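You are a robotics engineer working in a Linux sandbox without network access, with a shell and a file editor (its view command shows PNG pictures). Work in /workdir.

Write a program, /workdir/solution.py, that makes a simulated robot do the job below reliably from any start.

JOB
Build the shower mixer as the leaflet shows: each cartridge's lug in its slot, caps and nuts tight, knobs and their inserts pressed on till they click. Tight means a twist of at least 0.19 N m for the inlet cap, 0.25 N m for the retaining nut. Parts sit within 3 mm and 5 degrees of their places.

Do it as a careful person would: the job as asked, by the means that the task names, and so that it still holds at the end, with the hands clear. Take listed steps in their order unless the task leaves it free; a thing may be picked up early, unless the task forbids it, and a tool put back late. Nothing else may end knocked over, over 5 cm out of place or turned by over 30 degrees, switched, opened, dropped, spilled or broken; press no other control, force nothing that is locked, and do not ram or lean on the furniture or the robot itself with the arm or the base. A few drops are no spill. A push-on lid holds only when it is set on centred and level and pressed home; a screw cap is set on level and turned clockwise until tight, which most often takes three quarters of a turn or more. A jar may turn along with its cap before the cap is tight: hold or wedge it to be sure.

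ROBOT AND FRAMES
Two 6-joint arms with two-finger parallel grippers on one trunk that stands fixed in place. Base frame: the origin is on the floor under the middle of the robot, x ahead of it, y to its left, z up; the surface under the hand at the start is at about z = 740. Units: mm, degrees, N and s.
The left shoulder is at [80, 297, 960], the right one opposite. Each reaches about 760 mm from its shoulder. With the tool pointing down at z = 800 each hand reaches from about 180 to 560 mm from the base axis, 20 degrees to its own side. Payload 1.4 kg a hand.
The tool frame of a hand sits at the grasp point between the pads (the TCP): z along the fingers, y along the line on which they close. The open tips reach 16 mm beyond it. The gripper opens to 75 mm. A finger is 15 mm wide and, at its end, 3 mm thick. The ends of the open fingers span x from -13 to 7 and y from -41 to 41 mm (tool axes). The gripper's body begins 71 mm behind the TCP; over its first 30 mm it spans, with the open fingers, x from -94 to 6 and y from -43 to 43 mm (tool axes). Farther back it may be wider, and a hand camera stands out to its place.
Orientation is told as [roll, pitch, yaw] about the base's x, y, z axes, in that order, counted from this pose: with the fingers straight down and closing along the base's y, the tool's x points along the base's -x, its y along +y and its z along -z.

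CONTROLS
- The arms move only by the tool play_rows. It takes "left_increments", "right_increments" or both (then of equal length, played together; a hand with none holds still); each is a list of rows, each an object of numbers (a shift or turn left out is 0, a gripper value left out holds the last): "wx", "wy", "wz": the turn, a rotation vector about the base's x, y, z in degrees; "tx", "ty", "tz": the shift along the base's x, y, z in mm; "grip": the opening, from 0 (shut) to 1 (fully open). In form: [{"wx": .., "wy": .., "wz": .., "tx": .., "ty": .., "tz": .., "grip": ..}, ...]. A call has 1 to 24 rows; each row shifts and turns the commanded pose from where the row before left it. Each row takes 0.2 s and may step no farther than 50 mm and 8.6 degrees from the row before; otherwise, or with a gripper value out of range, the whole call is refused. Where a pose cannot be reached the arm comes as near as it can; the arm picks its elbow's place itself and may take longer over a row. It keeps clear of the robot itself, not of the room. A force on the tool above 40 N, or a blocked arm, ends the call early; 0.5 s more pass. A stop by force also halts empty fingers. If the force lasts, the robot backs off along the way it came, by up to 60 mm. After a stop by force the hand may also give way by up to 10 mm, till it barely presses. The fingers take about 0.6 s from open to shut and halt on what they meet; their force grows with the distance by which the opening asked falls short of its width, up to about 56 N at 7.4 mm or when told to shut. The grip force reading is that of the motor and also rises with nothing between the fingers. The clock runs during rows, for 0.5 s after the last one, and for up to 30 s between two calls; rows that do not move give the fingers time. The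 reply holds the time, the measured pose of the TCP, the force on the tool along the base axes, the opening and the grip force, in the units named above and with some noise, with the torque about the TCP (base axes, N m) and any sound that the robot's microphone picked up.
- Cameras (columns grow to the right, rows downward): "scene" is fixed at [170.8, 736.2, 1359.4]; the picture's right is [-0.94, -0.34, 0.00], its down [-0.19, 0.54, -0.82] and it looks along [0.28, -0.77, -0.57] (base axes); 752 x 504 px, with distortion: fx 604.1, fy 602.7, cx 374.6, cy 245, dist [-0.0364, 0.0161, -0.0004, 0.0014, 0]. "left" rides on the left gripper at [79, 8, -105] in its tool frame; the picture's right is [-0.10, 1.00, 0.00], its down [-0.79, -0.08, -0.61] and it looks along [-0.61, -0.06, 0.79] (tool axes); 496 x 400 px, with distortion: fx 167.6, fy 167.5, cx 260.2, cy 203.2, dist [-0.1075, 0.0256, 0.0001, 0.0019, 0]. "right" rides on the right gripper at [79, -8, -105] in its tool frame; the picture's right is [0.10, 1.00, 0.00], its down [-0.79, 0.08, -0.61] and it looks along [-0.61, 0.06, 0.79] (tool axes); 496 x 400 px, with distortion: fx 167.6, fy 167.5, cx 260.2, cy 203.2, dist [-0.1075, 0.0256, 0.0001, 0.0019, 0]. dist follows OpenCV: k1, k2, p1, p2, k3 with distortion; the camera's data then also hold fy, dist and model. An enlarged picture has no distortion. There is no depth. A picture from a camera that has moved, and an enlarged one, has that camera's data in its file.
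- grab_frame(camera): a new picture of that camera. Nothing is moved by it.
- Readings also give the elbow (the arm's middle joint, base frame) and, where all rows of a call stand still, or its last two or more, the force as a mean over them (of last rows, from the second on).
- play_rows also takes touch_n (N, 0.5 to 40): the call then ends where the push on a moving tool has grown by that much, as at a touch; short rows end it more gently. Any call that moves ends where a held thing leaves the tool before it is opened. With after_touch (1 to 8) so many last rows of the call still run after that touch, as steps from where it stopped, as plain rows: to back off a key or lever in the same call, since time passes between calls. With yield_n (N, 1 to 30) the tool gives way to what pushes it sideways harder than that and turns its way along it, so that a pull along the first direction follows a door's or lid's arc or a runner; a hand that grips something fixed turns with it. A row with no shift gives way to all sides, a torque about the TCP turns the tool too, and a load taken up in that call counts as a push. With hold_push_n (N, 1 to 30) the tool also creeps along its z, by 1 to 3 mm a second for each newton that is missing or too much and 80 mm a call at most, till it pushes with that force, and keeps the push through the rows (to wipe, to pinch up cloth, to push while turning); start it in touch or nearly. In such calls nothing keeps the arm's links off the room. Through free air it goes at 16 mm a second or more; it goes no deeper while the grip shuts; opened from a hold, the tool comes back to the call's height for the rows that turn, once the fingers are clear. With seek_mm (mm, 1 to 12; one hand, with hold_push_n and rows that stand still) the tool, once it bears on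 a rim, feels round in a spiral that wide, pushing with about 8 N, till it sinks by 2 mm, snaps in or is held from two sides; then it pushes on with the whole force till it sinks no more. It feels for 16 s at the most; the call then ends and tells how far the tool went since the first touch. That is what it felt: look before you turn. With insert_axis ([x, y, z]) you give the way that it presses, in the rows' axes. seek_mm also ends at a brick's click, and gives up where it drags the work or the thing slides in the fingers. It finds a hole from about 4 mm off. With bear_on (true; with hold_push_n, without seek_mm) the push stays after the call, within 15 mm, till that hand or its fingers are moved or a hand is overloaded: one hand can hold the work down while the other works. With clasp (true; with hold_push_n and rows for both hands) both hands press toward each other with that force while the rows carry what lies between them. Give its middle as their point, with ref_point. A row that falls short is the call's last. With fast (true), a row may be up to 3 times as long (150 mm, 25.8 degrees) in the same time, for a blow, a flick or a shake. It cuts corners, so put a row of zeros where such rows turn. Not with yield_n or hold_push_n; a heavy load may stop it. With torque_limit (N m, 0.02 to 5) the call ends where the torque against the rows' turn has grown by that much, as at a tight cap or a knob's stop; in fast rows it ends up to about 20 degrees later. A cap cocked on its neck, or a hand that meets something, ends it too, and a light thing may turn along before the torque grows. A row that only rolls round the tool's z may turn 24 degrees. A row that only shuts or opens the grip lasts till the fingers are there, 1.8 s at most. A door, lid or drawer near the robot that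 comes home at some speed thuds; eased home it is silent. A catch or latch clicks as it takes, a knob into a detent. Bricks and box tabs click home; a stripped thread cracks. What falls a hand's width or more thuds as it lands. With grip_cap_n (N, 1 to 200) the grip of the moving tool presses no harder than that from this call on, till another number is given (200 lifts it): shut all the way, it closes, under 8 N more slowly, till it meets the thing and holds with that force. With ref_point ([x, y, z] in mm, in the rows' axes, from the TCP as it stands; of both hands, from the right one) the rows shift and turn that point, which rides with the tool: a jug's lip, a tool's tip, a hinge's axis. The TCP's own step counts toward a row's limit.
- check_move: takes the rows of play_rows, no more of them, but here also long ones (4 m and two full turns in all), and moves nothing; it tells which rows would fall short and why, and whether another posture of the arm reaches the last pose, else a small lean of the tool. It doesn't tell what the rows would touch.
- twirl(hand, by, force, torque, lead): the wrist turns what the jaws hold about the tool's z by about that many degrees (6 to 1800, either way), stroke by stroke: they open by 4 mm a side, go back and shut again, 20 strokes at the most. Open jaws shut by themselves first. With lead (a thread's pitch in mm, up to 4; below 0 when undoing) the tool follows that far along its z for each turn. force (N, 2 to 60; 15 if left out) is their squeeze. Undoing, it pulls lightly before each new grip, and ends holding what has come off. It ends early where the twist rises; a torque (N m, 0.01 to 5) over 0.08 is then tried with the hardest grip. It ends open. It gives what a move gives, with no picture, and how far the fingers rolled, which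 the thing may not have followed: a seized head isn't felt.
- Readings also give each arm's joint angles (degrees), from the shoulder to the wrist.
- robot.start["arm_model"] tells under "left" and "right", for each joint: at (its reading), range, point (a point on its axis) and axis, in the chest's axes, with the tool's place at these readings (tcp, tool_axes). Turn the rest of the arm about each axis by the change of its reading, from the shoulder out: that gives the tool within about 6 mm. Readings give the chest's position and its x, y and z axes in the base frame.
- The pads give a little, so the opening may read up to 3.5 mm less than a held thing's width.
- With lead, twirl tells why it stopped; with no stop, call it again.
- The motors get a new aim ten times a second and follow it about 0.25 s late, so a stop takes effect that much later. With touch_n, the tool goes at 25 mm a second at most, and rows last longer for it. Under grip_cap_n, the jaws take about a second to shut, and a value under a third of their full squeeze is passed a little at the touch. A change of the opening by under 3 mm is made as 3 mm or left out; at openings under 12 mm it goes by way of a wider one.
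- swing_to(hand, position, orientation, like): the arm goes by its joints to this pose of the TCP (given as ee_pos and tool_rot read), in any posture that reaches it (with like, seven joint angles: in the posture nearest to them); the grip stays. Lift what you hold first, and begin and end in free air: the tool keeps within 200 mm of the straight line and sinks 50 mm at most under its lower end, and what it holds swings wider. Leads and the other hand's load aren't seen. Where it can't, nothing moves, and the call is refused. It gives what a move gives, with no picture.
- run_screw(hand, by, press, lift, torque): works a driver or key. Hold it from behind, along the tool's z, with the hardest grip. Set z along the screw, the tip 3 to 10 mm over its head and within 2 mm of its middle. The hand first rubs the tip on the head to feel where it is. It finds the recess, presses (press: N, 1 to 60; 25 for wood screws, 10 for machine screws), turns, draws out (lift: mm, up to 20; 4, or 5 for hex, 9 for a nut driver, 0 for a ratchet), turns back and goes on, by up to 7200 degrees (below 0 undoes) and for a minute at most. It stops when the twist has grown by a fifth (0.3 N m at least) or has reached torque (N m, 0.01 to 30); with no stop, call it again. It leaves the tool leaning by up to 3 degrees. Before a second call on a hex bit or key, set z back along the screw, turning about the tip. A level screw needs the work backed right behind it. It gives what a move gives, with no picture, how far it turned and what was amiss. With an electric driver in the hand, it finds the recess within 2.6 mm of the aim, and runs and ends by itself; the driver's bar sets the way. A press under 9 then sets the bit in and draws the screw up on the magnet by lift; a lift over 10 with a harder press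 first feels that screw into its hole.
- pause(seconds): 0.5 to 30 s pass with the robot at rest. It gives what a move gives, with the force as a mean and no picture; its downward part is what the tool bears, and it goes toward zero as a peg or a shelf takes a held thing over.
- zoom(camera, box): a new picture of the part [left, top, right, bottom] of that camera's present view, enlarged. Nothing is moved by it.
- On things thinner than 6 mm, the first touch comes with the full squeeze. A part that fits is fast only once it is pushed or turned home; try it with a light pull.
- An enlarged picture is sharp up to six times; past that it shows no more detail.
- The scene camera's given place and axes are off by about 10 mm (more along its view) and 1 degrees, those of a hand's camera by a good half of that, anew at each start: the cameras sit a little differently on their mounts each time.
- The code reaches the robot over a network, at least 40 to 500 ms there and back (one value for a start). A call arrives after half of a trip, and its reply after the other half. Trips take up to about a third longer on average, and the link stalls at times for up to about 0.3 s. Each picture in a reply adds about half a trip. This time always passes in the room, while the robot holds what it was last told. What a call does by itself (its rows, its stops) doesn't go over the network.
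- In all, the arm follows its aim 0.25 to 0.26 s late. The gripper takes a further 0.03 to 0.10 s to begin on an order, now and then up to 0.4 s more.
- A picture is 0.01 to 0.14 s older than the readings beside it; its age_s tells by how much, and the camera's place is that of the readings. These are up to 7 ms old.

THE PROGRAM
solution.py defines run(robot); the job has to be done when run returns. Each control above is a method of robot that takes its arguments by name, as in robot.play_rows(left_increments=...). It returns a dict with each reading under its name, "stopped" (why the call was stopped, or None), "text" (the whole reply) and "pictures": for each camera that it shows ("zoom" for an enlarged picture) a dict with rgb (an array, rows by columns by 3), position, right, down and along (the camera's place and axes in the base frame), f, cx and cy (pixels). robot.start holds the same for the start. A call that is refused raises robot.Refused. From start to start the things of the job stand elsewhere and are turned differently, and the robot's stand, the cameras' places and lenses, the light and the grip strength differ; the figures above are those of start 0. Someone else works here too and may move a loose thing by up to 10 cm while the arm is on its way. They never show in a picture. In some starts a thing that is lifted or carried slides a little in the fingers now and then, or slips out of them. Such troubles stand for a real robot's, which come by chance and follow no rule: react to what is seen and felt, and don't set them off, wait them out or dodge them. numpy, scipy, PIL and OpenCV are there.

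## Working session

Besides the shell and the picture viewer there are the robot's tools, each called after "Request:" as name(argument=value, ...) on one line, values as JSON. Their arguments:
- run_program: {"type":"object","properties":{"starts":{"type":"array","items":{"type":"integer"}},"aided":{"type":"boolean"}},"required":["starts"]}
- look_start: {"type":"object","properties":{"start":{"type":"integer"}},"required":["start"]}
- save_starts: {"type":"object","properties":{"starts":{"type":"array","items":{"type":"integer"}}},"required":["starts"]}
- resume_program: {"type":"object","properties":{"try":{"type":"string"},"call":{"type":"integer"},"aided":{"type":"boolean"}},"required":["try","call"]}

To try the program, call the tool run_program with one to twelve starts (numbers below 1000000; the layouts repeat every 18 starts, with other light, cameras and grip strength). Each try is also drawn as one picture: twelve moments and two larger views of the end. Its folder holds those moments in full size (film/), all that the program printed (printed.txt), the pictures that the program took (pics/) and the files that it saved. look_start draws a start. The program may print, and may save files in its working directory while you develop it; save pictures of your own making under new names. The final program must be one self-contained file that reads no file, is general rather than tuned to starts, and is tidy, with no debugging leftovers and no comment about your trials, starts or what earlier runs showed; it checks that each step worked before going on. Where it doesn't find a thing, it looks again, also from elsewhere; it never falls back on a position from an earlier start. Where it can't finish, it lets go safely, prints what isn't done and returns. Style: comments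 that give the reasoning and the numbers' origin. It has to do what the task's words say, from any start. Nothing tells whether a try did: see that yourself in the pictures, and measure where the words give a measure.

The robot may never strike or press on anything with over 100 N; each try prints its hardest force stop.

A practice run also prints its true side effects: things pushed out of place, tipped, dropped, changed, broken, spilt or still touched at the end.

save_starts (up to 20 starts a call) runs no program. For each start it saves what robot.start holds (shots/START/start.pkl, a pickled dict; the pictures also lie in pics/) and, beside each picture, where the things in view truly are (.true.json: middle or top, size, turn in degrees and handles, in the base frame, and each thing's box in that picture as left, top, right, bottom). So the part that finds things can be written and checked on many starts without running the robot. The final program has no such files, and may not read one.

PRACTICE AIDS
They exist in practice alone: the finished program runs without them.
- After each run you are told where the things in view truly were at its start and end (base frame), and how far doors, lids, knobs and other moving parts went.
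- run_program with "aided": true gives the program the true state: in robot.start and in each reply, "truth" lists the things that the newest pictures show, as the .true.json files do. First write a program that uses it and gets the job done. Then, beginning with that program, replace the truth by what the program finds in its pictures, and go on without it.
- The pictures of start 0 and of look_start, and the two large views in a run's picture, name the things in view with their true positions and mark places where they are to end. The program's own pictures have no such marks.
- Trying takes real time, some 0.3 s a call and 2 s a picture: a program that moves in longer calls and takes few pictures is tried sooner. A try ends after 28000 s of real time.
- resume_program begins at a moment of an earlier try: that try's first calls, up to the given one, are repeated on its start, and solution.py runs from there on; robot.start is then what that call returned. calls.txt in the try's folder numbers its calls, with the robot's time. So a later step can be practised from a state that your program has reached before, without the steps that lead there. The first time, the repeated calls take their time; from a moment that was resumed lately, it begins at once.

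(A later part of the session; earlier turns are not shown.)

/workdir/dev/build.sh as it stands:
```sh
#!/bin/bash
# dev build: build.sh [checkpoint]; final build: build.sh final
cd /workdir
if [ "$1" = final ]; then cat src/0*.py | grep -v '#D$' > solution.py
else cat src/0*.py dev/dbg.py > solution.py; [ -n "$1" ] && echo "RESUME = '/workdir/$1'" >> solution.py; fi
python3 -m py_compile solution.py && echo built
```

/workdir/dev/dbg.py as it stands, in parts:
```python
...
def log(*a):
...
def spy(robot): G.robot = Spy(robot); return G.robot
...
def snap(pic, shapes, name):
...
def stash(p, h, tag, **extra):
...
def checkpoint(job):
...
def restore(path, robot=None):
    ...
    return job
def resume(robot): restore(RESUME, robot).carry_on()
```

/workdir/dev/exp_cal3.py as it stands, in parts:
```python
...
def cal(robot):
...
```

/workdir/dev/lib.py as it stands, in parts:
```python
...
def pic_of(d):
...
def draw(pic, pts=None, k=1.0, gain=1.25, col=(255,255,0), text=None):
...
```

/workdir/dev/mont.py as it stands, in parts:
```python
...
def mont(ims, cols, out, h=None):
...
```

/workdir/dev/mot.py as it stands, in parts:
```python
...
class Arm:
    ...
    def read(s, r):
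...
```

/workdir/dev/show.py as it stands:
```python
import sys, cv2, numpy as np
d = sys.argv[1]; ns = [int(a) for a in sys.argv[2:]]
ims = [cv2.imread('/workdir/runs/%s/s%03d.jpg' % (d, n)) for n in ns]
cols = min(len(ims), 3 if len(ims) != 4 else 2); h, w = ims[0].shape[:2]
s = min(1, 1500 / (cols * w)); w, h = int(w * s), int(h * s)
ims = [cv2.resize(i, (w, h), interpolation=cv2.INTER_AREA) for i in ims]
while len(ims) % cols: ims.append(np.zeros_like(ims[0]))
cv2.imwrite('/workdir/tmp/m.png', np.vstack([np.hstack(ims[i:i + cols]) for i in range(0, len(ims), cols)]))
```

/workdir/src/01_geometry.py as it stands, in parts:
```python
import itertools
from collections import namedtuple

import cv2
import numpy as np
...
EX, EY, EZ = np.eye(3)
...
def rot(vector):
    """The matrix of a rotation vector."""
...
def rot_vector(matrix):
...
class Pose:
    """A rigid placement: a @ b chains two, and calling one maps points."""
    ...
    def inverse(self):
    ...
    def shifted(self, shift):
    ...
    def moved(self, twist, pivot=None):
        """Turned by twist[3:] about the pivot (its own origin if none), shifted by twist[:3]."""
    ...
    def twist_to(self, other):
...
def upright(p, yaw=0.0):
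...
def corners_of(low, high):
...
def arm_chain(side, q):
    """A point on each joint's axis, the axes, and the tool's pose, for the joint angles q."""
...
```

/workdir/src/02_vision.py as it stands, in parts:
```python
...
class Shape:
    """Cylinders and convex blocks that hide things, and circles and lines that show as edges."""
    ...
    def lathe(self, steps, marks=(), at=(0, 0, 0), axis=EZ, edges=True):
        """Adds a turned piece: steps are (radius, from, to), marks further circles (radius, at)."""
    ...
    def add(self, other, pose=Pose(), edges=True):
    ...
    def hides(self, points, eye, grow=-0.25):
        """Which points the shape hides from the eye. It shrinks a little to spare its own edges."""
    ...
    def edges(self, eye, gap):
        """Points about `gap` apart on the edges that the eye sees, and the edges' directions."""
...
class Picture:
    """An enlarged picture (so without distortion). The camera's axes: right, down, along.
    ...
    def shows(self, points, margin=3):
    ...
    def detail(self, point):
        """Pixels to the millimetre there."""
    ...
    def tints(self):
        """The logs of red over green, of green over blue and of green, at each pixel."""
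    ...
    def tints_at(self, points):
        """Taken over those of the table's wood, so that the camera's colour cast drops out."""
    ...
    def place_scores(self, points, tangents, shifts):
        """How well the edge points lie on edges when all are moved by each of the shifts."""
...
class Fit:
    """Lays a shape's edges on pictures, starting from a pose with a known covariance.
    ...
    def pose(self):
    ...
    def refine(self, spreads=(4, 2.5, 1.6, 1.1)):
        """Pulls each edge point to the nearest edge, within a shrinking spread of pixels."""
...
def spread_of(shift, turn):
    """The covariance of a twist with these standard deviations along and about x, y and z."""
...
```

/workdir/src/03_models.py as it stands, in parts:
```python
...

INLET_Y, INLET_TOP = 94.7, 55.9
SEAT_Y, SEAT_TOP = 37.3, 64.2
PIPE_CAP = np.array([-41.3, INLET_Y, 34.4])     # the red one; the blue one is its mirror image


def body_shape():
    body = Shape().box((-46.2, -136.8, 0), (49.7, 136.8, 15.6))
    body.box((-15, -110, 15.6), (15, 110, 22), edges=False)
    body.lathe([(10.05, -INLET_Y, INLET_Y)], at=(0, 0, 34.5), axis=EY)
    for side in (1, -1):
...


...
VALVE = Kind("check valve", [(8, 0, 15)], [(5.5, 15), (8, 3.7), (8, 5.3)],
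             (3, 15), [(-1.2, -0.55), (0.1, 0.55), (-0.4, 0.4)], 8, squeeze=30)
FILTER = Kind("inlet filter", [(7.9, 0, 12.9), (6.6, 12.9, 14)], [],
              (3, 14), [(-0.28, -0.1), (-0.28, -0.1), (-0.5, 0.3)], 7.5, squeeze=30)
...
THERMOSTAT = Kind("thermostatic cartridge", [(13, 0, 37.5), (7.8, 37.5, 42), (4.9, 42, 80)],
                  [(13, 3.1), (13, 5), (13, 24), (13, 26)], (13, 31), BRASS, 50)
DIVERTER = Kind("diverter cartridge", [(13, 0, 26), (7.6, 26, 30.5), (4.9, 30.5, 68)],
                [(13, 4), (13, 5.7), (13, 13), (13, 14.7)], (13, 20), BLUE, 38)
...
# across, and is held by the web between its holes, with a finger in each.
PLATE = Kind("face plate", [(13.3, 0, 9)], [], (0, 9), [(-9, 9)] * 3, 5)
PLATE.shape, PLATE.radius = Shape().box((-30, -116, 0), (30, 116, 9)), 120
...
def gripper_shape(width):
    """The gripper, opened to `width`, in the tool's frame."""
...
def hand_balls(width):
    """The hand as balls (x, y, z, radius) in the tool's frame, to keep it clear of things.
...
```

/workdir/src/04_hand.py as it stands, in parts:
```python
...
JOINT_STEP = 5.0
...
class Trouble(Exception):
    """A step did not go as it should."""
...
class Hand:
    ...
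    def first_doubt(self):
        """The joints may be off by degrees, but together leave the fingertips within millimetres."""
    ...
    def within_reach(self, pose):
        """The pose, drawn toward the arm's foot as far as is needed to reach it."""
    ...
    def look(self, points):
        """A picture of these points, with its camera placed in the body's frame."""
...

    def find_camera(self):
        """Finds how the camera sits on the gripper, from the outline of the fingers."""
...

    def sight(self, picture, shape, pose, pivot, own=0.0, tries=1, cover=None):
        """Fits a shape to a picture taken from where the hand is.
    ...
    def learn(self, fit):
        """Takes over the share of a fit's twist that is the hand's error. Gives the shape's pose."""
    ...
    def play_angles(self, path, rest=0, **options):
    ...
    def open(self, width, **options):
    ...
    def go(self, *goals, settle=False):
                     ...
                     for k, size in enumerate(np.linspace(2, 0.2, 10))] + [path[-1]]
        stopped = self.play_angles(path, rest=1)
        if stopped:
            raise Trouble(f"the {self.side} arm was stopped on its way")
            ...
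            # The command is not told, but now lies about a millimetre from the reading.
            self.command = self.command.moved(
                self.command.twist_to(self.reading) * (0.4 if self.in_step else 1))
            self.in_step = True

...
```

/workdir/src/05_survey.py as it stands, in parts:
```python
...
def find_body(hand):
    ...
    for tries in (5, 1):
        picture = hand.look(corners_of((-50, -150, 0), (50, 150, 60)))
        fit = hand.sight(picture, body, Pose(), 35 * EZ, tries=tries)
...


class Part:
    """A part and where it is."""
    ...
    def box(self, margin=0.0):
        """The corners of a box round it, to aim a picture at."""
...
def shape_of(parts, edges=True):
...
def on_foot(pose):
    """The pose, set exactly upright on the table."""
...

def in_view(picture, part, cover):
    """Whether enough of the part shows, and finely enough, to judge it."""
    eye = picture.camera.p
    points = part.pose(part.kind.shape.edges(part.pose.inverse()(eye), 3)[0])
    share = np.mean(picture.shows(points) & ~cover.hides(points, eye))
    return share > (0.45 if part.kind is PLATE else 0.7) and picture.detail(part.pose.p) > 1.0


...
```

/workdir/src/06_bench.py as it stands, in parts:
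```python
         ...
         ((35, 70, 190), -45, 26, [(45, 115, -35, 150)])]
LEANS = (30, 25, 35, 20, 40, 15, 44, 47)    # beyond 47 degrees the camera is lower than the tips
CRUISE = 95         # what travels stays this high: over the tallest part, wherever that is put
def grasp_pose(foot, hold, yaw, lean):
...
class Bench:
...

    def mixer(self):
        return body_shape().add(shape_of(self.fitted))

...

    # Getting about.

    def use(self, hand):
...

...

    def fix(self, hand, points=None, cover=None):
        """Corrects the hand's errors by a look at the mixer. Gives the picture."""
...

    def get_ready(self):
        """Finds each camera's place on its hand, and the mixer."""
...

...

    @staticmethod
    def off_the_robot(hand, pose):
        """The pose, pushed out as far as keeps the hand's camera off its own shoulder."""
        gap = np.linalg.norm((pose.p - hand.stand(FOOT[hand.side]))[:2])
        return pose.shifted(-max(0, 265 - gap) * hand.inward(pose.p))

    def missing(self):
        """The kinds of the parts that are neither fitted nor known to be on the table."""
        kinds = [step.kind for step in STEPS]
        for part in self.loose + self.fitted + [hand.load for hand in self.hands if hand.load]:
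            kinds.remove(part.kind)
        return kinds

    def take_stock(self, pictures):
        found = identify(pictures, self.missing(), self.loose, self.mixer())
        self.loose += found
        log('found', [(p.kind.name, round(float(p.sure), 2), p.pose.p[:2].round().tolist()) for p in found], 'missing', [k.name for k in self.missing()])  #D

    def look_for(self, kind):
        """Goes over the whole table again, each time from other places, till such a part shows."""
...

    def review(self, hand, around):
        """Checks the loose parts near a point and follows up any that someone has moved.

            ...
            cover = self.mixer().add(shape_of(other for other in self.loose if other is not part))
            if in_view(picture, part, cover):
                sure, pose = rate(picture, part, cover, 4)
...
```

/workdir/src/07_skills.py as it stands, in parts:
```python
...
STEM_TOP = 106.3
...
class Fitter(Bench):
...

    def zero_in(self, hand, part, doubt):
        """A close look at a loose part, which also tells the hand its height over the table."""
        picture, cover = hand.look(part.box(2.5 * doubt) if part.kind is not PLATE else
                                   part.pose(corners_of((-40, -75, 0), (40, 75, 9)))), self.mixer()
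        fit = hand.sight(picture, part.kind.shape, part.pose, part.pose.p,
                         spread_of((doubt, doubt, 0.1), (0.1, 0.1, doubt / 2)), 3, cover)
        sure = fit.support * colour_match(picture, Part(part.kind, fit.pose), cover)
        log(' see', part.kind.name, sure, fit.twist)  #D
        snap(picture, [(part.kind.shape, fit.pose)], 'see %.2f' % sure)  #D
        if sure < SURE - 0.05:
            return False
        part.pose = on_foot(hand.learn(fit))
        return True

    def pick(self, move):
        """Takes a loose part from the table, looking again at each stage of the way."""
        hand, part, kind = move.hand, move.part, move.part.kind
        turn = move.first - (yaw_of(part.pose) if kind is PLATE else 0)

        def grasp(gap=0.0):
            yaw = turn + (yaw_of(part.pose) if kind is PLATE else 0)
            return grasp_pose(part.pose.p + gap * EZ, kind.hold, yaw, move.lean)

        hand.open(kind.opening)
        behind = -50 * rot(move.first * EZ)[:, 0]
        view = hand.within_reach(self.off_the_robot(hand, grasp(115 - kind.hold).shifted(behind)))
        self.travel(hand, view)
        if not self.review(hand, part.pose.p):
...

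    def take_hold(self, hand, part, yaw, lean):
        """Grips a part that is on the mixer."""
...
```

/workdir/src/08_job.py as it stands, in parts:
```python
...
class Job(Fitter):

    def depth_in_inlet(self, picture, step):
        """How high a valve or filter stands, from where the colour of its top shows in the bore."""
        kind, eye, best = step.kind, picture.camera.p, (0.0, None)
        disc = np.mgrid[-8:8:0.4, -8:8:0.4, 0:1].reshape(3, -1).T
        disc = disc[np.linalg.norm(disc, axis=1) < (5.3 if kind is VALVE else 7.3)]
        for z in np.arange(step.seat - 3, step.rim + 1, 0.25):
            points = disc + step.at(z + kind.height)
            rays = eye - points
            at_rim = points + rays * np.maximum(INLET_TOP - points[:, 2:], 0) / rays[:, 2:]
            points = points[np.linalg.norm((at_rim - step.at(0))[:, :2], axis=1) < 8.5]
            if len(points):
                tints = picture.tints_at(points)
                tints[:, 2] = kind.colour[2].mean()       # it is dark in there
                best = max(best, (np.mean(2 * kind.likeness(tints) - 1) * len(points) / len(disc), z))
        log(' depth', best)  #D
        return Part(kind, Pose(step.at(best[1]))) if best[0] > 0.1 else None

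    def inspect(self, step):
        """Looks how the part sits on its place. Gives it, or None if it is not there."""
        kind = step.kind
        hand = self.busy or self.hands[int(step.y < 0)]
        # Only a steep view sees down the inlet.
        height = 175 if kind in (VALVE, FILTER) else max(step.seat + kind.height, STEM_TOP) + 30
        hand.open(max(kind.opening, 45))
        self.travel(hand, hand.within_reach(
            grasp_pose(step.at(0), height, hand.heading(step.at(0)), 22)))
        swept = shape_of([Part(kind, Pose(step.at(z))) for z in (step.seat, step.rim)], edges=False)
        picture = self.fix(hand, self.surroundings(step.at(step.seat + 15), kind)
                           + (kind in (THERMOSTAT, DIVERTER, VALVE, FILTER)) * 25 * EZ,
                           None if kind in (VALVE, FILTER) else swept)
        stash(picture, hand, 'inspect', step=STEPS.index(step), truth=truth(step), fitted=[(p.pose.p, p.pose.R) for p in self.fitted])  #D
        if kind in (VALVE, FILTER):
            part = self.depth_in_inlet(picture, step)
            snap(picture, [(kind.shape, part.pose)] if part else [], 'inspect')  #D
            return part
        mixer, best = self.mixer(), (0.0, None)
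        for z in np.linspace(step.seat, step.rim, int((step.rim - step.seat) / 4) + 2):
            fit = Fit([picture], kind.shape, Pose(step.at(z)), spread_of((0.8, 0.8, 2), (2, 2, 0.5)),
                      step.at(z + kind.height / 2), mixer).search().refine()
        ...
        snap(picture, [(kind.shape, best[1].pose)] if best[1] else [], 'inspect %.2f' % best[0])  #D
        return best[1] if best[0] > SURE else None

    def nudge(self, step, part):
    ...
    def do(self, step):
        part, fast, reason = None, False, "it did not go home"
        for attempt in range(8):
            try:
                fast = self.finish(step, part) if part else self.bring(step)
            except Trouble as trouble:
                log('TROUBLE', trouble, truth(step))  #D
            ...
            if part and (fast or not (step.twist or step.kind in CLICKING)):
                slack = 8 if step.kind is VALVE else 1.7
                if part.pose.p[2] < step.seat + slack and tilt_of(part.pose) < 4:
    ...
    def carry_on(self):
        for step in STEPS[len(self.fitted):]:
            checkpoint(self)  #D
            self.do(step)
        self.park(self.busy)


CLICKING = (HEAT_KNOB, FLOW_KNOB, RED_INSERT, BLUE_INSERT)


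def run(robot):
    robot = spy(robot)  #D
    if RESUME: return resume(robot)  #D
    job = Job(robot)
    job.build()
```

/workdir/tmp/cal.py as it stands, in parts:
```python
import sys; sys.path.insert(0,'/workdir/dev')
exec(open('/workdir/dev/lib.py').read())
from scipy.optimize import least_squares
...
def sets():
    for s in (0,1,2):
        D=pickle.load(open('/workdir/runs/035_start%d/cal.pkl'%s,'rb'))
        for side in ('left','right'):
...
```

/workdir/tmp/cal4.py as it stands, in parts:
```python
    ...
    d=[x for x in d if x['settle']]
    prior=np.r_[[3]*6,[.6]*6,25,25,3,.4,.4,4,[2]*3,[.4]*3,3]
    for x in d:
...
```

```bash
cd /workdir; cat >> dev/lib.py <<'E'
def stashed(run, tag=None):
    out = []
    with open('/workdir/runs/%s/stash.pkl' % run, 'rb') as f:
        while True:
            try: d = pickle.load(f)
            except EOFError: return out
            if tag in (None, d['tag']): d['rgb'] = cv2.imdecode(d['rgb'], 1); out.append(d)
def truth_of(start):
    import json; seen = {}
    for f in glob.glob('/workdir/shots/%d/pics/*.true.json' % (start % 18)):
        d = json.load(open(f)); d = d if isinstance(d, list) else d['things']
        for t in d: seen[(t['name'], tuple(t['centre']))] = t
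    return list(seen.values())
E
cat > tmp/scale.py <<'E'
exec(open('/workdir/dev/lib.py').read())
body=body_shape()
for s in (0,1,2):
    run='035_start%d'%s; D=stashed(run,'cal'); C=pickle.load(open('/workdir/runs/%s/cal.pkl'%run,'rb')); pics=[]
    for d,c in zip(D,C):
        if c['support']>.6 and c['count']>500:
            old=Pose(*d['cam']); new=Pose(*c['cam']); t=new@old.inverse()@Pose(*d['tool']); d['cam']=c['cam']; d['tool']=(t.p,t.R); pics.append(pic_of(d))
    stand=Pose(*C[0]['stand']); T=[t for t in truth_of(s) if t['name']!='face plate']
    kinds={k.kind.name.replace('red ',''):k.kind for k in STEPS}
    # rough alignment by search
    P=np.array([stand(np.r_[t['centre'][:2],740]) for t in T]); P[:,2]=0
    def score(tw,ps):
        tot=0
        for t,p in zip(T,P):
            k=kinds[t['name']]; q=upright((tw[0],tw[1],0),tw[2])(p)
            for pic in ps:
                if pic.shows(np.array([q])).all():
                    pts,tan=k.shape.edges(pic.camera.p-q,4); tot=tot+pic.place_scores(pts+q,tan,G)
        return tot
    G=np.mgrid[-60:61:2,-60:61:2,0:1].reshape(3,-1).T.astype(float)
    best=max(((sc:=score((0,0,a),pics[::6])).max(),a,tuple(G[sc.argmax()])) for a in np.arange(-6,6.1,1))
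    A,B=[],[]
    for t,p in zip(T,P):
        k=kinds[t['name']]; q=upright(best[2],best[1])(p); part=Part(k,Pose(q))
        ps=[pic for pic in pics if in_view(pic,part,body)]
        if len(ps)<6: continue
        f=Fit(ps,k.shape,part.pose,spread_of((5,5,5),.1),q,body).refine((8,5,3,2,1.2))
        if f.support>.4: A.append(f.pose.p); B.append(np.r_[t['centre'][:2],0]); print('  ',k.name,len(ps),round(f.support,2),f.pose.p)
    A,B=np.array(A),np.array(B); a=(A[:,0]+1j*A[:,1]); b=(B[:,0]+1j*B[:,1]); m=np.vdot(a-a.mean(),b-b.mean())/np.vdot(a-a.mean(),a-a.mean())
    print(s,'scale',abs(m),'yaw',np.degrees(np.angle(m)),'origin',b.mean()-m*a.mean(),'res',np.abs((a-a.mean())*m-(b-b.mean())).round(1),'plane',np.linalg.lstsq(np.c_[A[:,:2]/100,np.ones(len(A))],A[:,2],rcond=None)[0])
E
time python3 tmp/scale.py
```

```text
   temperature stop ring 10 0.73 [ 64.85 181.49  -1.35]
   retaining nut 6 0.74 [ -4.04 204.61   0.3 ]
0 scale 0.9573500591857972 yaw 0.11803151060616135 origin (570.2750192977948+45.12308355150438j) res [0. 0.] plane [-2.31  0.23 -0.27]
   trim sleeve 10 0.66 [-105.45 -170.51    2.2 ]
1 scale nan yaw nan origin (nan+nanj) res [nan] plane [-0.46 -0.75  0.44]
   inlet filter 29 0.6 [ -52.88 -168.71   -0.57]
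   diverter cartridge 12 0.63 [  67.71 -115.45   -0.81]
   trim sleeve 7 0.62 [  35.06 -204.51   -0.25]
   retaining nut 8 0.73 [ 14.46 195.3   -0.51]
2 scale 0.9850388266875677 yaw 0.12851910006651251 origin (569.2410338500756+39.70813758046151j) res [0.7 0.8 0.7 0.1] plane [-0.08 -0.02 -0.53]/workdir/tmp/scale.py:29: RuntimeWarning: invalid value encountered in scalar divide
  A,B=np.array(A),np.array(B); a=(A[:,0]+1j*A[:,1]); b=(B[:,0]+1j*B[:,1]); m=np.vdot(a-a.mean(),b-b.mean())/np.vdot(a-a.mean(),a-a.mean())

real	1m29.982s
user	1m24.725s
sys	0m4.256s
```

```bash
cd /workdir; cat > tmp/v1.py <<'E'
exec(open('/workdir/dev/lib.py').read())
for run in ('034_start0','034_start1'):
    D=stashed(run)
    for d in D:
        p=pic_of(d)
        if d['tag']=='inspect':
            pts=np.array([(x,INLET_Y+y,41) for x,y in ((0,0),(2,0),(3.5,0),(4,1),(6.5,0))]); print(run,'inspect',d['side'],p.wood,p.tints_at(pts).round(2).tolist(), p.camera.p)
    R=[d for d in D if d['tag']=='review'][:4]
    for d in R:
        p=pic_of(d); t=p.tints()-p.wood; i=np.unravel_index(cv2.GaussianBlur(t[...,0]-t[...,1],(0,0),2).argmin(),t.shape[:2]); print('  review',d['side'],p.wood,np.median(t,axis=(0,1)),'greenest',i,t[i])
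E
python3 tmp/v1.py 2>&1 | cut -c1-260 | head -24
```

```text
034_start0 inspect left [0.24 0.2  4.58] [[-0.15, -0.1, -1.51], [-0.33, -0.0, -1.27], [-0.47, 0.14, -0.97], [-0.4, 0.15, -1.15], [-0.15, -0.1, -0.34]] [-84.9  146.05 256.75]
034_start0 inspect right [0.23 0.17 4.59] [[0.1, 0.55, -0.0], [0.07, 0.5, 0.07], [0.06, 0.57, 0.05], [0.04, 0.45, 0.19], [0.03, 0.45, 0.09]] [-167.67  -87.57  271.54]
034_start0 inspect left [0.24 0.2  4.62] [[-0.26, -0.03, -1.42], [-0.31, -0.01, -1.29], [-0.43, 0.13, -1.06], [-0.41, 0.14, -1.17], [-0.24, -0.03, -0.39]] [-80.59 136.27 275.94]
034_start0 inspect left [0.24 0.2  4.59] [[-0.17, -0.1, -1.46], [-0.34, 0.01, -1.25], [-0.4, 0.08, -1.04], [-0.37, 0.05, -1.17], [-0.21, -0.07, -0.41]] [-80.54 142.94 269.68]
034_start0 inspect right [0.23 0.17 4.61] [[0.11, 0.58, 0.01], [0.08, 0.53, 0.1], [0.07, 0.58, 0.06], [0.05, 0.47, 0.17], [0.03, 0.46, 0.13]] [-168.28  -86.83  272.29]
034_start0 inspect right [0.23 0.17 4.62] [[0.12, 0.61, -0.1], [0.05, 0.48, 0.1], [0.07, 0.58, -0.01], [0.06, 0.48, 0.04], [0.02, 0.44, 0.04]] [-169.03  -87.04  273.11]
034_start0 inspect right [0.23 0.17 4.59] [[0.08, 0.52, 0.06], [0.06, 0.52, 0.08], [0.05, 0.58, 0.04], [0.03, 0.44, 0.19], [0.03, 0.43, 0.14]] [-170.73  -88.47  272.83]
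034_start0 inspect left [0.24 0.2  4.61] [[-0.2, -0.08, -1.48], [-0.31, 0.07, -1.33], [-0.51, 0.2, -1.08], [-0.4, 0.1, -1.07], [-0.16, -0.08, -0.38]] [-84.53 143.52 270.41]
  review left [0.24 0.2  4.58] [-0.03 -0.06 -0.06] greenest (np.int64(160), np.int64(252)) [-0.98  0.43  0.05]
  review left [0.24 0.2  4.58] [-0.03 -0.06 -0.07] greenest (np.int64(154), np.int64(225)) [-0.73  0.19  0.  ]
  review left [0.24 0.2  4.58] [-0.03 -0.06 -0.14] greenest (np.int64(151), np.int64(226)) [-0.74  0.16 -0.08]
  review left [0.24 0.2  4.61] [-0.03 -0.06 -0.07] greenest (np.int64(136), np.int64(223)) [-0.7   0.15 -0.09]
034_start1 inspect left [0.18 0.18 4.75] [[-0.09, 0.02, -1.5], [-0.17, 0.01, -1.44], [-0.28, 0.12, -1.27], [-0.26, 0.07, -1.36], [-0.19, -0.02, -0.77]] [-98.62 145.39 253.57]
034_start1 inspect right [0.18 0.16 4.72] [[0.21, 0.68, -0.4], [0.08, 0.48, -0.03], [0.06, 0.44, -0.17], [-0.12, 0.32, -1.02], [-0.15, 0.05, -0.94]] [-124.63  -10.02  257.44]
034_start1 inspect right [0.18 0.16 4.71] [[0.22, 0.72, -0.44], [0.05, 0.48, -0.07], [0.06, 0.44, -0.31], [-0.2, 0.31, -1.18], [-0.15, 0.07, -1.0]] [-125.32  -11.96  259.39]
034_start1 inspect right [0.18 0.16 4.65] [[0.22, 0.7, -0.31], [0.06, 0.48, 0.02], [0.07, 0.42, -0.2], [-0.16, 0.33, -1.02], [-0.18, 0.02, -0.84]] [-127.03  -12.28  261.04]
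034_start1 inspect right [0.18 0.16 4.61] [[0.21, 0.66, -0.31], [0.08, 0.5, 0.01], [0.06, 0.46, 0.0], [-0.04, 0.4, -0.72], [-0.11, 0.12, -0.83]] [-126.78  -11.62  254.54]
034_start1 inspect right [0.18 0.16 4.68] [[0.21, 0.71, -0.34], [0.06, 0.48, -0.0], [0.07, 0.44, -0.2], [-0.14, 0.33, -1.02], [-0.13, 0.04, -0.88]] [-126.45  -11.93  259.26]
034_start1 inspect right [0.18 0.16 4.64] [[0.2, 0.67, -0.28], [0.07, 0.47, 0.02], [0.07, 0.41, -0.19], [-0.18, 0.28, -0.99], [-0.17, 0.04, -0.85]] [-124.59  -13.52  260.42]
034_start1 inspect right [0.18 0.16 4.66] [[0.2, 0.68, -0.3], [0.07, 0.48, 0.03], [0.08, 0.45, -0.14], [-0.11, 0.39, -0.94], [-0.14, 0.07, -0.82]] [-125.88  -13.59  257.92]
  review left [0.18 0.18 4.75] [-0.02 -0.04  0.04] greenest (np.int64(230), np.int64(252)) [-0.96  0.41  0.14]
  review right [0.18 0.16 4.68] [-0.01 -0.   -0.12] greenest (np.int64(192), np.int64(254)) [-0.75  0.36 -0.17]
  review right [0.18 0.16 4.68] [-0.01 -0.   -0.04] greenest (np.int64(142), np.int64(289)) [0.19 0.85 0.05]
  review right [0.18 0.16 4.66] [-0.01 -0.   -0.02] greenest (np.int64(143), np.int64(289)) [0.19 0.85 0.06]
```

```bash
cd /workdir; sed -n 11,72p runs/034_start1/log.txt | cut -c1-150 | grep -v "^ hold\|^ fix"; python3 - <<'E'
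exec(open('/workdir/dev/lib.py').read())
R=stashed('034_start1','review'); I=stashed('034_start1','inspect')
mont([draw(pic_of(d)) for d in R[1:3]+I[:2]],2,'/workdir/tmp/m.png',400)
E
```

```text
found [('face plate', 0.64, [-105.0, 14.0]), ('diverter cartridge', 0.71, [-174.0, -123.0]), ('thermostatic cartridge', 0.68, [99.0, 306.0]), ('retain
=== STEP 0 check valve call 49 time 44.7 cpu 23.44
PICK check valve [-14.6, 294.19, 0.0] left 30 1.17 -24.33 0.64
 see check valve 0.67 [-1.45, -3.16, 5.74, 0.25, -0.74, -1.92]
    [s1]
 see check valve 0.39 [-0.66, 1.28, 1.53, 0.38, 0.99, 0.06]
    [s2]
 down [2.06, -0.06, -0.04, 0.06, -0.06, 0.01] [-1.0, -0.2, 0.5]
 shut 14.8 30.0
    [s3]
    [s4]
 hover [-0.05, 2.5, -3.77, 0.26, 1.11, 0.39]
    [s5]
 hover [1.74, -1.21, -2.06, -0.01, -0.4, -0.07]
    [s6]
 hover [-1.14, 0.09, -3.74, -0.14, 0.34, -0.0]
 SET check valve 1.2 0 [1.04, -1.2, 51.25] caught 53 [1.2, -0.1, 1.9] T [521, 84, 50.0]/-44.0/0
 depth (0.0, None)
    [s7]
PICK check valve [69.63, -37.78, -0.0] right 35 3.65 37.44 2.2
 see check valve 0.0 [0.0, 0.0, 0.0, 0.0, 0.0, 0.0]
    [s8]
MOVED
found [('check valve', 0.76, [70.0, -38.0])] missing ['check valve', 'trim sleeve']
PICK check valve [69.57, -37.71, -0.0] right 35 3.66 37.44 2.22
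 see check valve 0.0 [0.0, 0.0, 0.0, 0.0, 0.0, 0.0]
    [s9]
MOVED
found [('check valve', 0.77, [70.0, -38.0])] missing ['check valve', 'trim sleeve']
PICK check valve [69.69, -37.72, -0.0] right 35 3.65 37.44 2.2
 see check valve 0.0 [0.0, 0.0, 0.0, 0.0, 0.0, 0.0]
    [s10]
MOVED
found [('check valve', 0.77, [70.0, -38.0])] missing ['check valve', 'trim sleeve']
PICK check valve [69.76, -37.81, -0.0] right 35 3.64 37.44 2.19
 see check valve 0.0 [0.0, 0.0, 0.0, 0.0, 0.0, 0.0]
    [s11]
MOVED
found [('check valve', 0.77, [70.0, -38.0])] missing ['check valve', 'trim sleeve']
TROUBLE the check valve could not be picked up T [520, 84, 26.0]/-44.0/0
```

View /workdir/tmp/m.png

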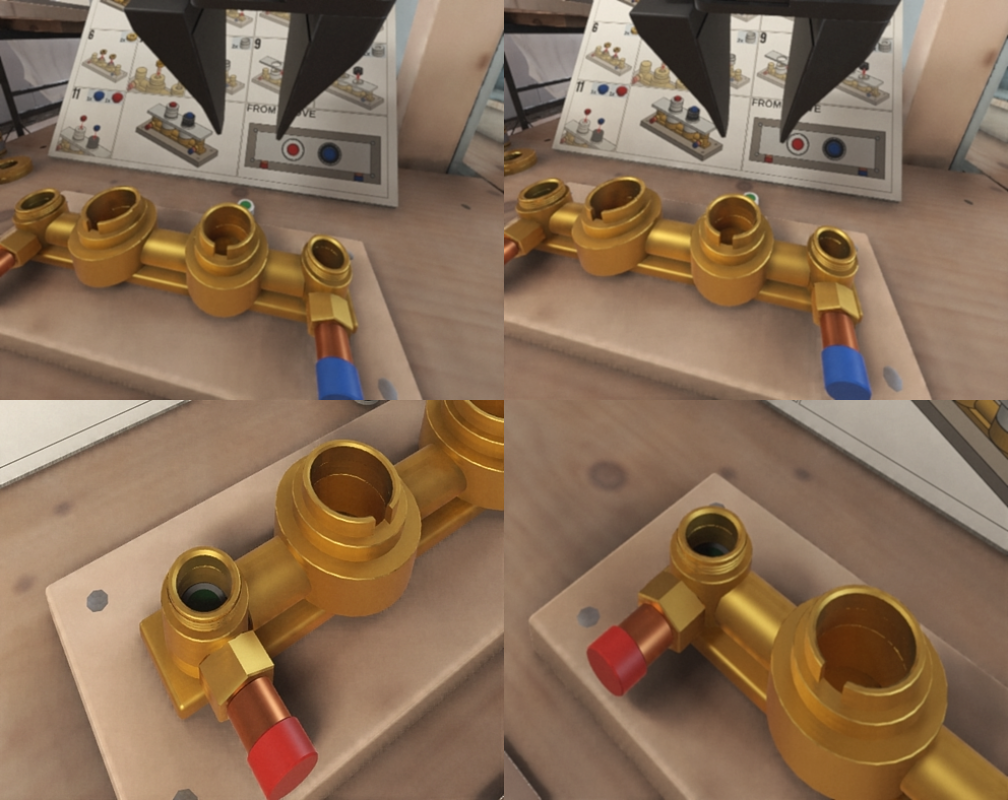

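```bash
cd /workdir; cat >> tmp/cal4.py <<'E'
    st=Pose(*d[0]['stand']).moved(p[12:18],np.zeros(3)); b=st.inverse(); print('    body in base',b.p,rot_vector(b.R))
    x=d[0]; tr=arm_chain(side,x['q']+p[:6]+p[6:12]*x['tau'])[2]; print('    tip error',np.mean([arm_chain(side,x['q'])[2].twist_to(arm_chain(side,x['q']+p[:6]+p[6:12]*x['tau'])[2]) for x in d],axis=0))
E
python3 tmp/cal4.py | grep -v " off"| cut -c1-100
```

```text
0 left chi 1.10 scale -0.49 +- 0.24 mount [ 0.59  0.87 -0.54  0.22 -0.38 -0.08] sd [0.75 0.84 1.19 0
    body in base [560.7   40.74 737.67] [-0.31  0.88 -0.11]
    tip error [-8.52  7.53 -5.95  2.21  3.34  1.43]
0 right chi 1.19 scale -1.28 +- 0.23 mount [ 1.25  1.67 -2.28  0.18 -0.42 -0.16] sd [0.78 0.89 1.08 
    body in base [565.83  34.67 735.  ] [ 0.64  0.46 -0.53]
    tip error [ -2.8   -9.7  -11.36  -2.35   1.97  -0.42]
1 left chi 0.64 scale -1.46 +- 0.24 mount [-0.19 -0.8  -1.51  0.29 -0.46  0.07] sd [0.71 0.86 1.16 0
    body in base [529.33 -11.53 736.36] [-0.36  0.74 -0.2 ]
    tip error [ 8.79 -3.74 -0.27 -0.44 -2.27 -0.18]
1 right chi 1.50 scale -1.06 +- 0.22 mount [ 0.47  1.68 -2.91 -0.32 -0.41 -0.06] sd [0.77 0.91 1.09 
    body in base [504.8    4.67 736.18] [0.67 0.77 1.22]
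    tip error [-11.17   4.43 -10.93   1.66   4.75  -2.76]
2 left chi 0.64 scale -0.40 +- 0.27 mount [ 1.91 -0.29 -2.3   0.29 -0.38  0.05] sd [0.76 0.93 1.2  0
    body in base [590.38  40.42 736.75] [-0.6   0.62  0.08]
    tip error [18.55 -3.27  2.69 -1.26 -3.56 -0.24]
2 right chi 0.61 scale -1.36 +- 0.24 mount [-1.43  0.41 -3.02 -0.24 -0.41 -0.01] sd [0.77 0.89 1.18 
    body in base [575.59  47.9  734.88] [0.47 0.85 0.77]
    tip error [ 7.26  9.72 -4.01  1.88 -1.65 -0.38]
```

```bash
cd /workdir; sed -i 's/25,25,3,.4,.4,4,\[2\]\*3,\[.4\]\*3,3\]/25,25,25,1.5,1.5,4,[4]*3,[.6]*3,3]/' tmp/cal4.py; python3 tmp/cal4.py | cut -c1-150
```

```text
0 left chi 1.02 scale -0.39 +- 0.26 mount [ 0.81  0.93  0.13  0.26 -0.28 -0.08] sd [0.89 1.19 1.56 0.13 0.14 0.57]
    off [-0.01  2.21 -0.03  3.82  1.27  1.02] sag [ 0.   -0.   -0.28  0.08  0.31  0.  ] sd [0.6  0.02 0.18 0.32 0.51 0.6 ] stand [11.36  0.09 -1.53]
    body in base [558.94  40.19 729.18] [-0.15  1.52 -0.15]
    tip error [ -8.53   6.69 -11.94   2.38   3.84   1.39]
0 right chi 1.09 scale -1.11 +- 0.24 mount [ 1.97  1.78 -1.31  0.16 -0.3  -0.12] sd [0.9  1.29 1.34 0.12 0.15 0.56]
    off [-0.27  2.7   0.66  1.21 -1.2   0.71] sag [ 0.   -0.02 -0.18  0.14  0.05  0.  ] sd [0.6  0.02 0.18 0.31 0.47 0.6 ] stand [16.98 -0.33 -1.15]
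    body in base [563.36  36.2  723.3 ] [ 0.37  1.14 -0.35]
    tip error [ -2.94  -7.99 -19.51  -2.6    2.51  -0.21]
1 left chi 0.58 scale -1.36 +- 0.26 mount [-0.12 -0.85 -1.2   0.3  -0.41  0.05] sd [0.84 1.25 1.5  0.12 0.13 0.56]
    off [-0.26  0.77 -0.5  -2.9   0.7  -0.29] sag [ 0.    0.02  0.13 -0.11  0.38  0.  ] sd [0.6  0.02 0.17 0.32 0.49 0.6 ] stand [ 9.69  0.17 -1.2 ]
    body in base [528.04 -12.38 729.44] [-0.17  1.2  -0.29]
    tip error [ 8.68 -4.78 -5.51 -0.26 -1.89 -0.29]
1 right chi 1.40 scale -0.98 +- 0.23 mount [ 0.97  2.01 -2.31 -0.38 -0.3   0.08] sd [0.87 1.27 1.38 0.15 0.16 0.57]
    off [ 0.42  2.63 -0.51  2.34  1.34 -4.23] sag [ 0.   -0.04 -0.03  0.14  0.34  0.  ] sd [0.6  0.02 0.16 0.27 0.5  0.6 ] stand [10.45 -0.58 -1.21]
    body in base [502.53   6.13 730.14] [0.54 1.23 1.42]
    tip error [-11.39   5.66 -14.77   1.45   5.04  -2.48]
2 left chi 0.57 scale -0.19 +- 0.30 mount [ 2.38 -0.23 -1.92  0.31 -0.33  0.05] sd [0.92 1.34 1.57 0.13 0.14 0.56]
    off [ 0.43  1.33  0.34 -4.19  0.14 -0.9 ] sag [ 0.    0.01 -0.25  0.18  0.3   0.  ] sd [0.6  0.03 0.19 0.32 0.48 0.6 ] stand [ 9.84  0.52 -0.96]
    body in base [589.87  39.03 729.36] [-0.52  0.96 -0.02]
    tip error [18.93 -4.64 -2.99 -1.18 -3.29 -0.32]
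2 right chi 0.49 scale -1.29 +- 0.25 mount [-1.21  0.6  -2.55 -0.24 -0.36  0.02] sd [0.93 1.27 1.58 0.14 0.14 0.56]
    off [ 0.51  1.82 -0.6  -3.75  0.54 -0.95] sag [ 0.   -0.02  0.21 -0.26  0.51  0.  ] sd [0.6  0.03 0.18 0.27 0.52 0.6 ] stand [14.62 -0.22 -1.47]
    body in base [573.12  49.34 724.36] [0.17 1.48 0.99]
    tip error [  6.97  11.53 -12.38   1.59  -1.1   -0.13]
```

```bash
cd /workdir; python3 - <<'E'
def sub(p,a,b,n=1):
    s=open(p).read(); assert s.count(a)>=1,(p,a); open(p,'w').write(s.replace(a,b) if n==0 else s.replace(a,b,n))
p='src/03_models.py'
sub(p,"INLET_Y, INLET_TOP = 94.7, 55.9\nSEAT_Y, SEAT_TOP = 37.3, 64.2\nPIPE_CAP = np.array([-41.3, INLET_Y, 34.4])","INLET_Y, INLET_TOP, INLET_BORE = 93.6, 55.7, 8.6\nSEAT_Y, SEAT_TOP = 36.9, 63.9\nPIPE_CAP = np.array([-40.8, INLET_Y, 34.5])")
s=open(p).read(); a=s.index("    body = Shape().box((-46.2"); b=s.index("    return body")
s=s[:a]+"""    body = Shape().box((-45.7, -135.1, 0), (49.1, 135.1, 15.9))
    body.box((-15, -109, 15.9), (15, 109, 22), edges=False)
    body.lathe([(9.95, -INLET_Y, INLET_Y)], at=(0, 0, PIPE_CAP[2]), axis=EY)
    for side in (1, -1):
        body.lathe([(13.35, 22, 49.9), (10.8, 49.9, INLET_TOP)], [(INLET_BORE, INLET_TOP)],
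                   at=(0, side * INLET_Y, 0))
        body.lathe([(24.2, 26.8, 48.4), (18.8, 48.4, 56.3), (15.6, 56.3, SEAT_TOP)],
                   [(13.6, SEAT_TOP)], at=(0, side * SEAT_Y, 0))
        pipe = (0, side * INLET_Y, PIPE_CAP[2])
        body.lathe([(8.25, -45.6, -36)], at=pipe, axis=EX)
        body.lathe([(8, -36, -24), (12, -24, 0)], at=pipe, axis=EX, edges=False)
"""+s[b:]
open(p,'w').write(s)

p='src/04_hand.py'
sub(p,"        stopped = self.play_angles(path, rest=1)\n        if stopped:","        if self.play_angles(path, rest=1 if settle else 2):")
sub(p,"            self.command = self.command.moved(\n","            log('   settled', self.command.twist_to(self.reading)[:3], self.in_step)  #D\n            self.command = self.command.moved(\n")
sub(p,"    def find_camera(self):",'''    def view_from(self, tool):
        """A blank picture with the camera's whole view from a pose, to judge what would show."""
        fingers = Shape().add(gripper_shape(self.width), self.mount.inverse(), edges=False)
        return Picture(self.lens, tool @ self.mount, fingers)

    def find_camera(self):''')

p='src/05_survey.py'
sub(p,'''def in_view(picture, part, cover):
    """Whether enough of the part shows, and finely enough, to judge it."""
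    eye = picture.camera.p
    points = part.pose(part.kind.shape.edges(part.pose.inverse()(eye), 3)[0])
    share = np.mean(picture.shows(points) & ~cover.hides(points, eye))
    return share > (0.45 if part.kind is PLATE else 0.7) and picture.detail(part.pose.p) > 1.0
''','''def share_shown(picture, part, cover):
    eye = picture.camera.p
    points = part.pose(part.kind.shape.edges(part.pose.inverse()(eye), 3)[0])
    return np.mean(picture.shows(points) & ~cover.hides(points, eye))


def in_view(picture, part, cover):
    """Whether enough of the part shows, and finely enough, to judge it."""
    return (share_shown(picture, part, cover) > (0.45 if part.kind is PLATE else 0.7)
            and picture.detail(part.pose.p) > 1.0)
''')

p='src/06_bench.py'
sub(p,'''    # Getting about.
''','''    def cover_for(self, part):
        """What may hide a loose part."""
        return self.mixer().add(shape_of(other for other in self.loose if other is not part))

    # Getting about.
''')
s=open(p).read(); a=s.index("    def fix(self"); b=s.index("    def get_ready")
s=s[:a]+'''    def fix(self, hand, points=WHOLE_BODY, cover=None):
        """Corrects the hand's errors by a look at the mixer. Gives the picture."""
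        doubt = hand.doubt
        for tries, more_doubt in ((1, 0), (3, 0.05), (5, 0.5)):
            points = points if tries == 1 else WHOLE_BODY
            hand.doubt = hand.doubt + more_doubt * hand.first_doubt()
            picture = hand.look(points)
            fit = hand.sight(picture, self.mixer(), Pose(), points.mean(0), tries=tries, cover=cover)
            log(' fix', hand.side, fit.support, fit.count, fit.twist)  #D
            if fit.support > SURE and fit.count > 100:
                hand.learn(fit)
                return picture
            snap(picture, [(self.mixer(), fit.pose)], 'POOR FIX')  #D
        hand.doubt = doubt
        raise Trouble("the mixer was not seen where it should be")

'''+s[b:]
a=s.index("    def review(self"); b=s.index("            if in_view(picture, part, cover):")
s=s[:a]+'''    def vantage(self, hand, part, yaw):
        """A pose from which a loose part shows: the way the hand will come, or else steeper."""
        foot, heading = part.pose.p, hand.heading(part.pose.p)
        poses = [grasp_pose(foot - 50 * rot(yaw * EZ)[:, 0], 115, yaw, 30)]
        poses += [grasp_pose(foot, height, heading + turn, 22)
                  for height in (150, 210) for turn in (0, 30, -30)]
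        poses = [hand.within_reach(self.off_the_robot(hand, pose)) for pose in poses]
        balls, obstacles = hand_balls(hand.width), self.obstacles()
        return max(poses, key=lambda pose: (
            room_for(balls, pose, obstacles) > 15,
            min(share_shown(hand.view_from(pose), part, self.cover_for(part)), 0.85)))

    def review(self, hand, around):
        """Checks the loose parts near a point and follows up any that someone has moved.

        Tells whether all are where they were.
        """
        if hand.view_from(hand.tool).shows(np.linspace(-100 * EY, 100 * EY) + 50 * EZ).mean() > 0.6:
            self.fix(hand, cover=shape_of(self.loose, edges=False))
        picture = hand.look(around + corners_of((-110, -115, 10), (90, 115, 30)))
        stash(picture, hand, 'review')  #D
        gone = []
        for part in self.loose:
            cover = self.cover_for(part)
'''+s[b:]
s=s.replace("LEANS = (30,","WHOLE_BODY = corners_of((-50, -145, 0), (50, 145, 70))\nLEANS = (30,")
open(p,'w').write(s)
sub('src/05_survey.py',"picture = hand.look(corners_of((-50, -150, 0), (50, 150, 60)))","picture = hand.look(WHOLE_BODY)")
s=open(p).read(); s=s.replace("WHOLE_BODY = corners_of((-50, -145, 0), (50, 145, 70))\n",""); open(p,'w').write(s)
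sub('src/03_models.py',"\n\n\ndef body_shape","\nWHOLE_BODY = corners_of((-50, -145, 0), (50, 145, 70))\n\n\ndef body_shape")

p='src/07_skills.py'
s=open(p).read(); a=s.index("    def zero_in("); b=s.index("    def pick(")
s=s[:a]+'''    def zero_in(self, hand, part, doubt):
        """A close look at a loose part, which also tells the hand its height over the table.

        Where something hides the part from here, the hand goes by the things around it.
        """
        cover = self.cover_for(part)
        if part.kind is not PLATE and share_shown(hand.view_from(hand.tool), part, cover) < 0.6:
            around = part.pose.p + corners_of((-90, -70, 0), (20, 70, 60))
            picture = hand.look(around)
            fit = hand.sight(picture, cover, Pose(), around.mean(0), spread_of(0.7, 0.2))
            log(' see around', fit.support, fit.count, fit.twist)  #D
            snap(picture, [(cover, fit.pose)], 'around')  #D
            if fit.support > SURE:
                hand.learn(fit)
            return True
        picture = hand.look(part.box(4 * doubt) if part.kind is not PLATE else
                            part.pose(corners_of((-40, -75, 0), (40, 75, 9))))
        fit = hand.sight(picture, part.kind.shape, part.pose, part.pose.p,
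                         spread_of((doubt, doubt, 0.1), (0.1, 0.1, doubt / 2)), 3, cover)
        log(' see', part.kind.name, fit.support, fit.twist)  #D
        snap(picture, [(part.kind.shape, fit.pose)], 'see %.2f' % fit.support)  #D
        if fit.support < SURE:
            return False
        part.pose = on_foot(hand.learn(fit))
        return True

'''+s[b:]
s=s.replace('''        behind = -50 * rot(move.first * EZ)[:, 0]
        view = hand.within_reach(self.off_the_robot(hand, grasp(115 - kind.hold).shifted(behind)))
''','''        view = self.vantage(hand, part, move.first)
''')
s=s.replace("    def take_hold(",'''    def clear_behind(self):
        """Brings forward what stands behind the body, before the growing mixer walls it in."""
        for part in list(self.loose):
            x, y, _ = part.pose.p
            if x > 40 and abs(y) < 175 and part.kind is not THERMOSTAT:
                strain, move, spot = self.plan_shift(part)
                if strain < np.inf:
                    self.shift(move, spot)

    def take_hold(''')
open(p,'w').write(s)

p='src/08_job.py'
s=open(p).read(); a=s.index("    def depth_in_inlet("); b=s.index("        stash(picture, hand, 'inspect'")
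s=s[:a]+'''    def depth_in_inlet(self, picture, step):
        """How high a valve or filter stands, from how much of the bore's brass its top hides."""
        kind, eye, best = step.kind, picture.camera.p, (0.0, None)
        disc = np.mgrid[-8:8:0.4, -8:8:0.4, 0:1].reshape(3, -1).T
        disc = disc[np.linalg.norm(disc, axis=1) < 7.6]
        for z in np.arange(step.seat - 3, step.rim + 1, 0.25):
            points = disc + step.at(z + kind.height)
            rays = eye - points
            at_rim = points + rays * np.maximum(INLET_TOP - points[:, 2:], 0) / rays[:, 2:]
            points = points[np.linalg.norm((at_rim - step.at(0))[:, :2], axis=1) < INLET_BORE - 0.5]
            if len(points):
                plastic = picture.tints_at(points)[:, 1] < 0.3      # brass has far less blue
                best = max(best, (np.sum(2.0 * plastic - 1) / len(disc), z))
        log(' depth', best)  #D
        return Part(kind, Pose(step.at(best[1]))) if best[0] > 0.08 else None

    def inspect(self, step):
        """Looks how the part sits on its place. Gives it, or None if it is not there."""
        nearer = self.hands[int(step.y < 0)]
        first = nearer if step.kind in (VALVE, FILTER) else self.busy or nearer
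        return self.look_on(first, step, 0) or self.look_on(nearer, step, 25 * nearer.outward)

    def look_on(self, hand, step, turn):
        kind = step.kind
        # Only a steep view sees down the inlet.
        height = 175 if kind in (VALVE, FILTER) else max(step.seat + kind.height, STEM_TOP) + 30
        hand.open(max(kind.opening, 45))
        self.travel(hand, hand.within_reach(
            grasp_pose(step.at(0), height, hand.heading(step.at(0)) + turn, 22)))
        swept = shape_of([Part(kind, Pose(step.at(z))) for z in (step.seat, step.rim)], edges=False)
        picture = self.fix(hand, self.surroundings(step.at(step.seat + 15), kind)
                           + (kind in (THERMOSTAT, DIVERTER, VALVE, FILTER)) * 25 * EZ,
                           None if kind in (VALVE, FILTER) else swept)
'''+s[b:]
s=s.replace('''            checkpoint(self)  #D
            self.do(step)
''','''            checkpoint(self)  #D
            if step.kind is THERMOSTAT:
                with suppress(Moved):
                    self.clear_behind()
            self.do(step)
''')
s=s.replace('''        for attempt in range(8):
            try:
                fast''','''        for attempt in range(8):
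            if attempt == 4: raise RuntimeError('dev stop')  #D
            try:
                fast''')
a=s.index("def run(robot)")
s=s[:a]+'''def run(robot):
    return dev_run(robot)  #D
    job = Job(robot)
    job.build()


'''
open(p,'w').write(s)
sub('src/01_geometry.py',"from collections import namedtuple\n","from collections import namedtuple\nfrom contextlib import suppress\n")
sub('dev/dbg.py',"def resume(robot): restore(RESUME, robot).carry_on()","""def dev_run(robot):
    robot = spy(robot)
    try:
        if RESUME: restore(RESUME, robot).carry_on()
        else: Job(robot).build()
        log('ALL DONE', G.robot.n, G.robot.t)
    except Exception:
        import traceback; log('END', traceback.format_exc())""")
E
dev/build.sh; cat > tmp/v2.py <<'E'
exec(open('/workdir/dev/lib.py').read())
for run in ('034_start0','034_start1'):
    for d in stashed(run,'inspect')[:4]: print(d['side'],end=''); Job.depth_in_inlet(None,pic_of(d),STEPS[0])
d=stashed('034_start0','inspect')[0]; print('as filter'); Job.depth_in_inlet(None,pic_of(d),STEPS[2])
E
python3 tmp/v2.py
```

```text
built
left depth (np.float64(0.5413333333333333), np.float64(27.25))
right depth (np.float64(0.9448888888888889), np.float64(56.5))
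left depth (np.float64(0.6986666666666667), np.float64(31.75))
left depth (np.float64(0.6577777777777778), np.float64(32.0))
left depth (np.float64(0.43377777777777776), np.float64(26.75))
right depth (np.float64(0.37422222222222223), np.float64(56.5))
rightTraceback (most recent call last):
  File "/workdir/tmp/v2.py", line 3, in <module>
    for d in stashed(run,'inspect')[:4]: print(d['side'],end=''); Job.depth_in_inlet(None,pic_of(d),STEPS[0])
                                                                  ~~~~~~~~~~~~~~~~~~^^^^^^^^^^^^^^^^^^^^^^^^^
  File "/workdir/src/08_job.py", line 19, in depth_in_inlet
    best = max(best, (np.sum(2.0 * plastic - 1) / len(disc), z))
TypeError: '>' not supported between instances of 'float' and 'NoneType'
```

```bash
cd /workdir; python3 - <<'E'
p='src/08_job.py'
s=open(p).read(); a=s.index("    def depth_in_inlet("); b=s.index("    def inspect(")
s=s[:a]+'''    @staticmethod
    def down_the_inlet(picture, step):
        """Finds a valve that has sunk out of sight, from how much of the bore's brass it hides."""
        eye, best, valve = picture.camera.p, 0.08, None
        disc = np.mgrid[-8:8:0.4, -8:8:0.4, 0:1].reshape(3, -1).T
        disc = disc[np.linalg.norm(disc, axis=1) < VALVE.radius - 0.4]
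        for z in np.arange(step.seat, INLET_TOP - VALVE.height):
            points = disc + step.at(z + VALVE.height)
            rays = eye - points
            at_rim = points + rays * (INLET_TOP - points[:, 2:]) / rays[:, 2:]
            seen = np.linalg.norm(at_rim - step.at(INLET_TOP), axis=1) < INLET_BORE - 0.5
            plastic = picture.tints_at(points)[seen, 1] < 0.3       # brass has far less blue
            score = np.sum(2.0 * plastic - 1) / len(disc)
            if score > best:
                best, valve = score, Part(VALVE, Pose(step.at(z)))
        log(' depth', best, valve and valve.pose.p)  #D
        return valve

'''+s[b:]
a=s.index("        if kind in (VALVE, FILTER):\n            part = self.depth"); b=s.index("        mixer, best = self.mixer()")
s=s[:a]+s[b:]
s=s.replace("""        for z in np.linspace(step.seat, step.rim, int((step.rim - step.seat) / 4) + 2):
""","""        lowest = max(step.seat, INLET_TOP - kind.height - 1)
        for z in np.linspace(lowest, step.rim, int((step.rim - lowest) / 4) + 2):
""")
s=s.replace("""        return best[1] if best[0] > SURE else None
""","""        if best[0] > SURE:
            return best[1]
        return self.down_the_inlet(picture, step) if kind is VALVE else None
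""")
s=s.replace("slack = 8 if step.kind is VALVE else 1.7","slack = 12 if step.kind is VALVE else 1.7")
open(p,'w').write(s)
E
sed -i 's/depth_in_inlet(None,/down_the_inlet(/; $d' tmp/v2.py; python3 tmp/v2.py; dev/build.sh
```

```text
left depth 0.54 [0.0, 93.6, 27.0]
right depth 0.08 None
left depth 0.69 [0.0, 93.6, 31.0]
left depth 0.66 [0.0, 93.6, 32.0]
left depth 0.43 [0.0, 93.6, 27.0]
right depth 0.26 [0.0, 93.6, 33.0]
right depth 0.26 [0.0, 93.6, 33.0]
right depth 0.25 [0.0, 93.6, 31.0]
built
```

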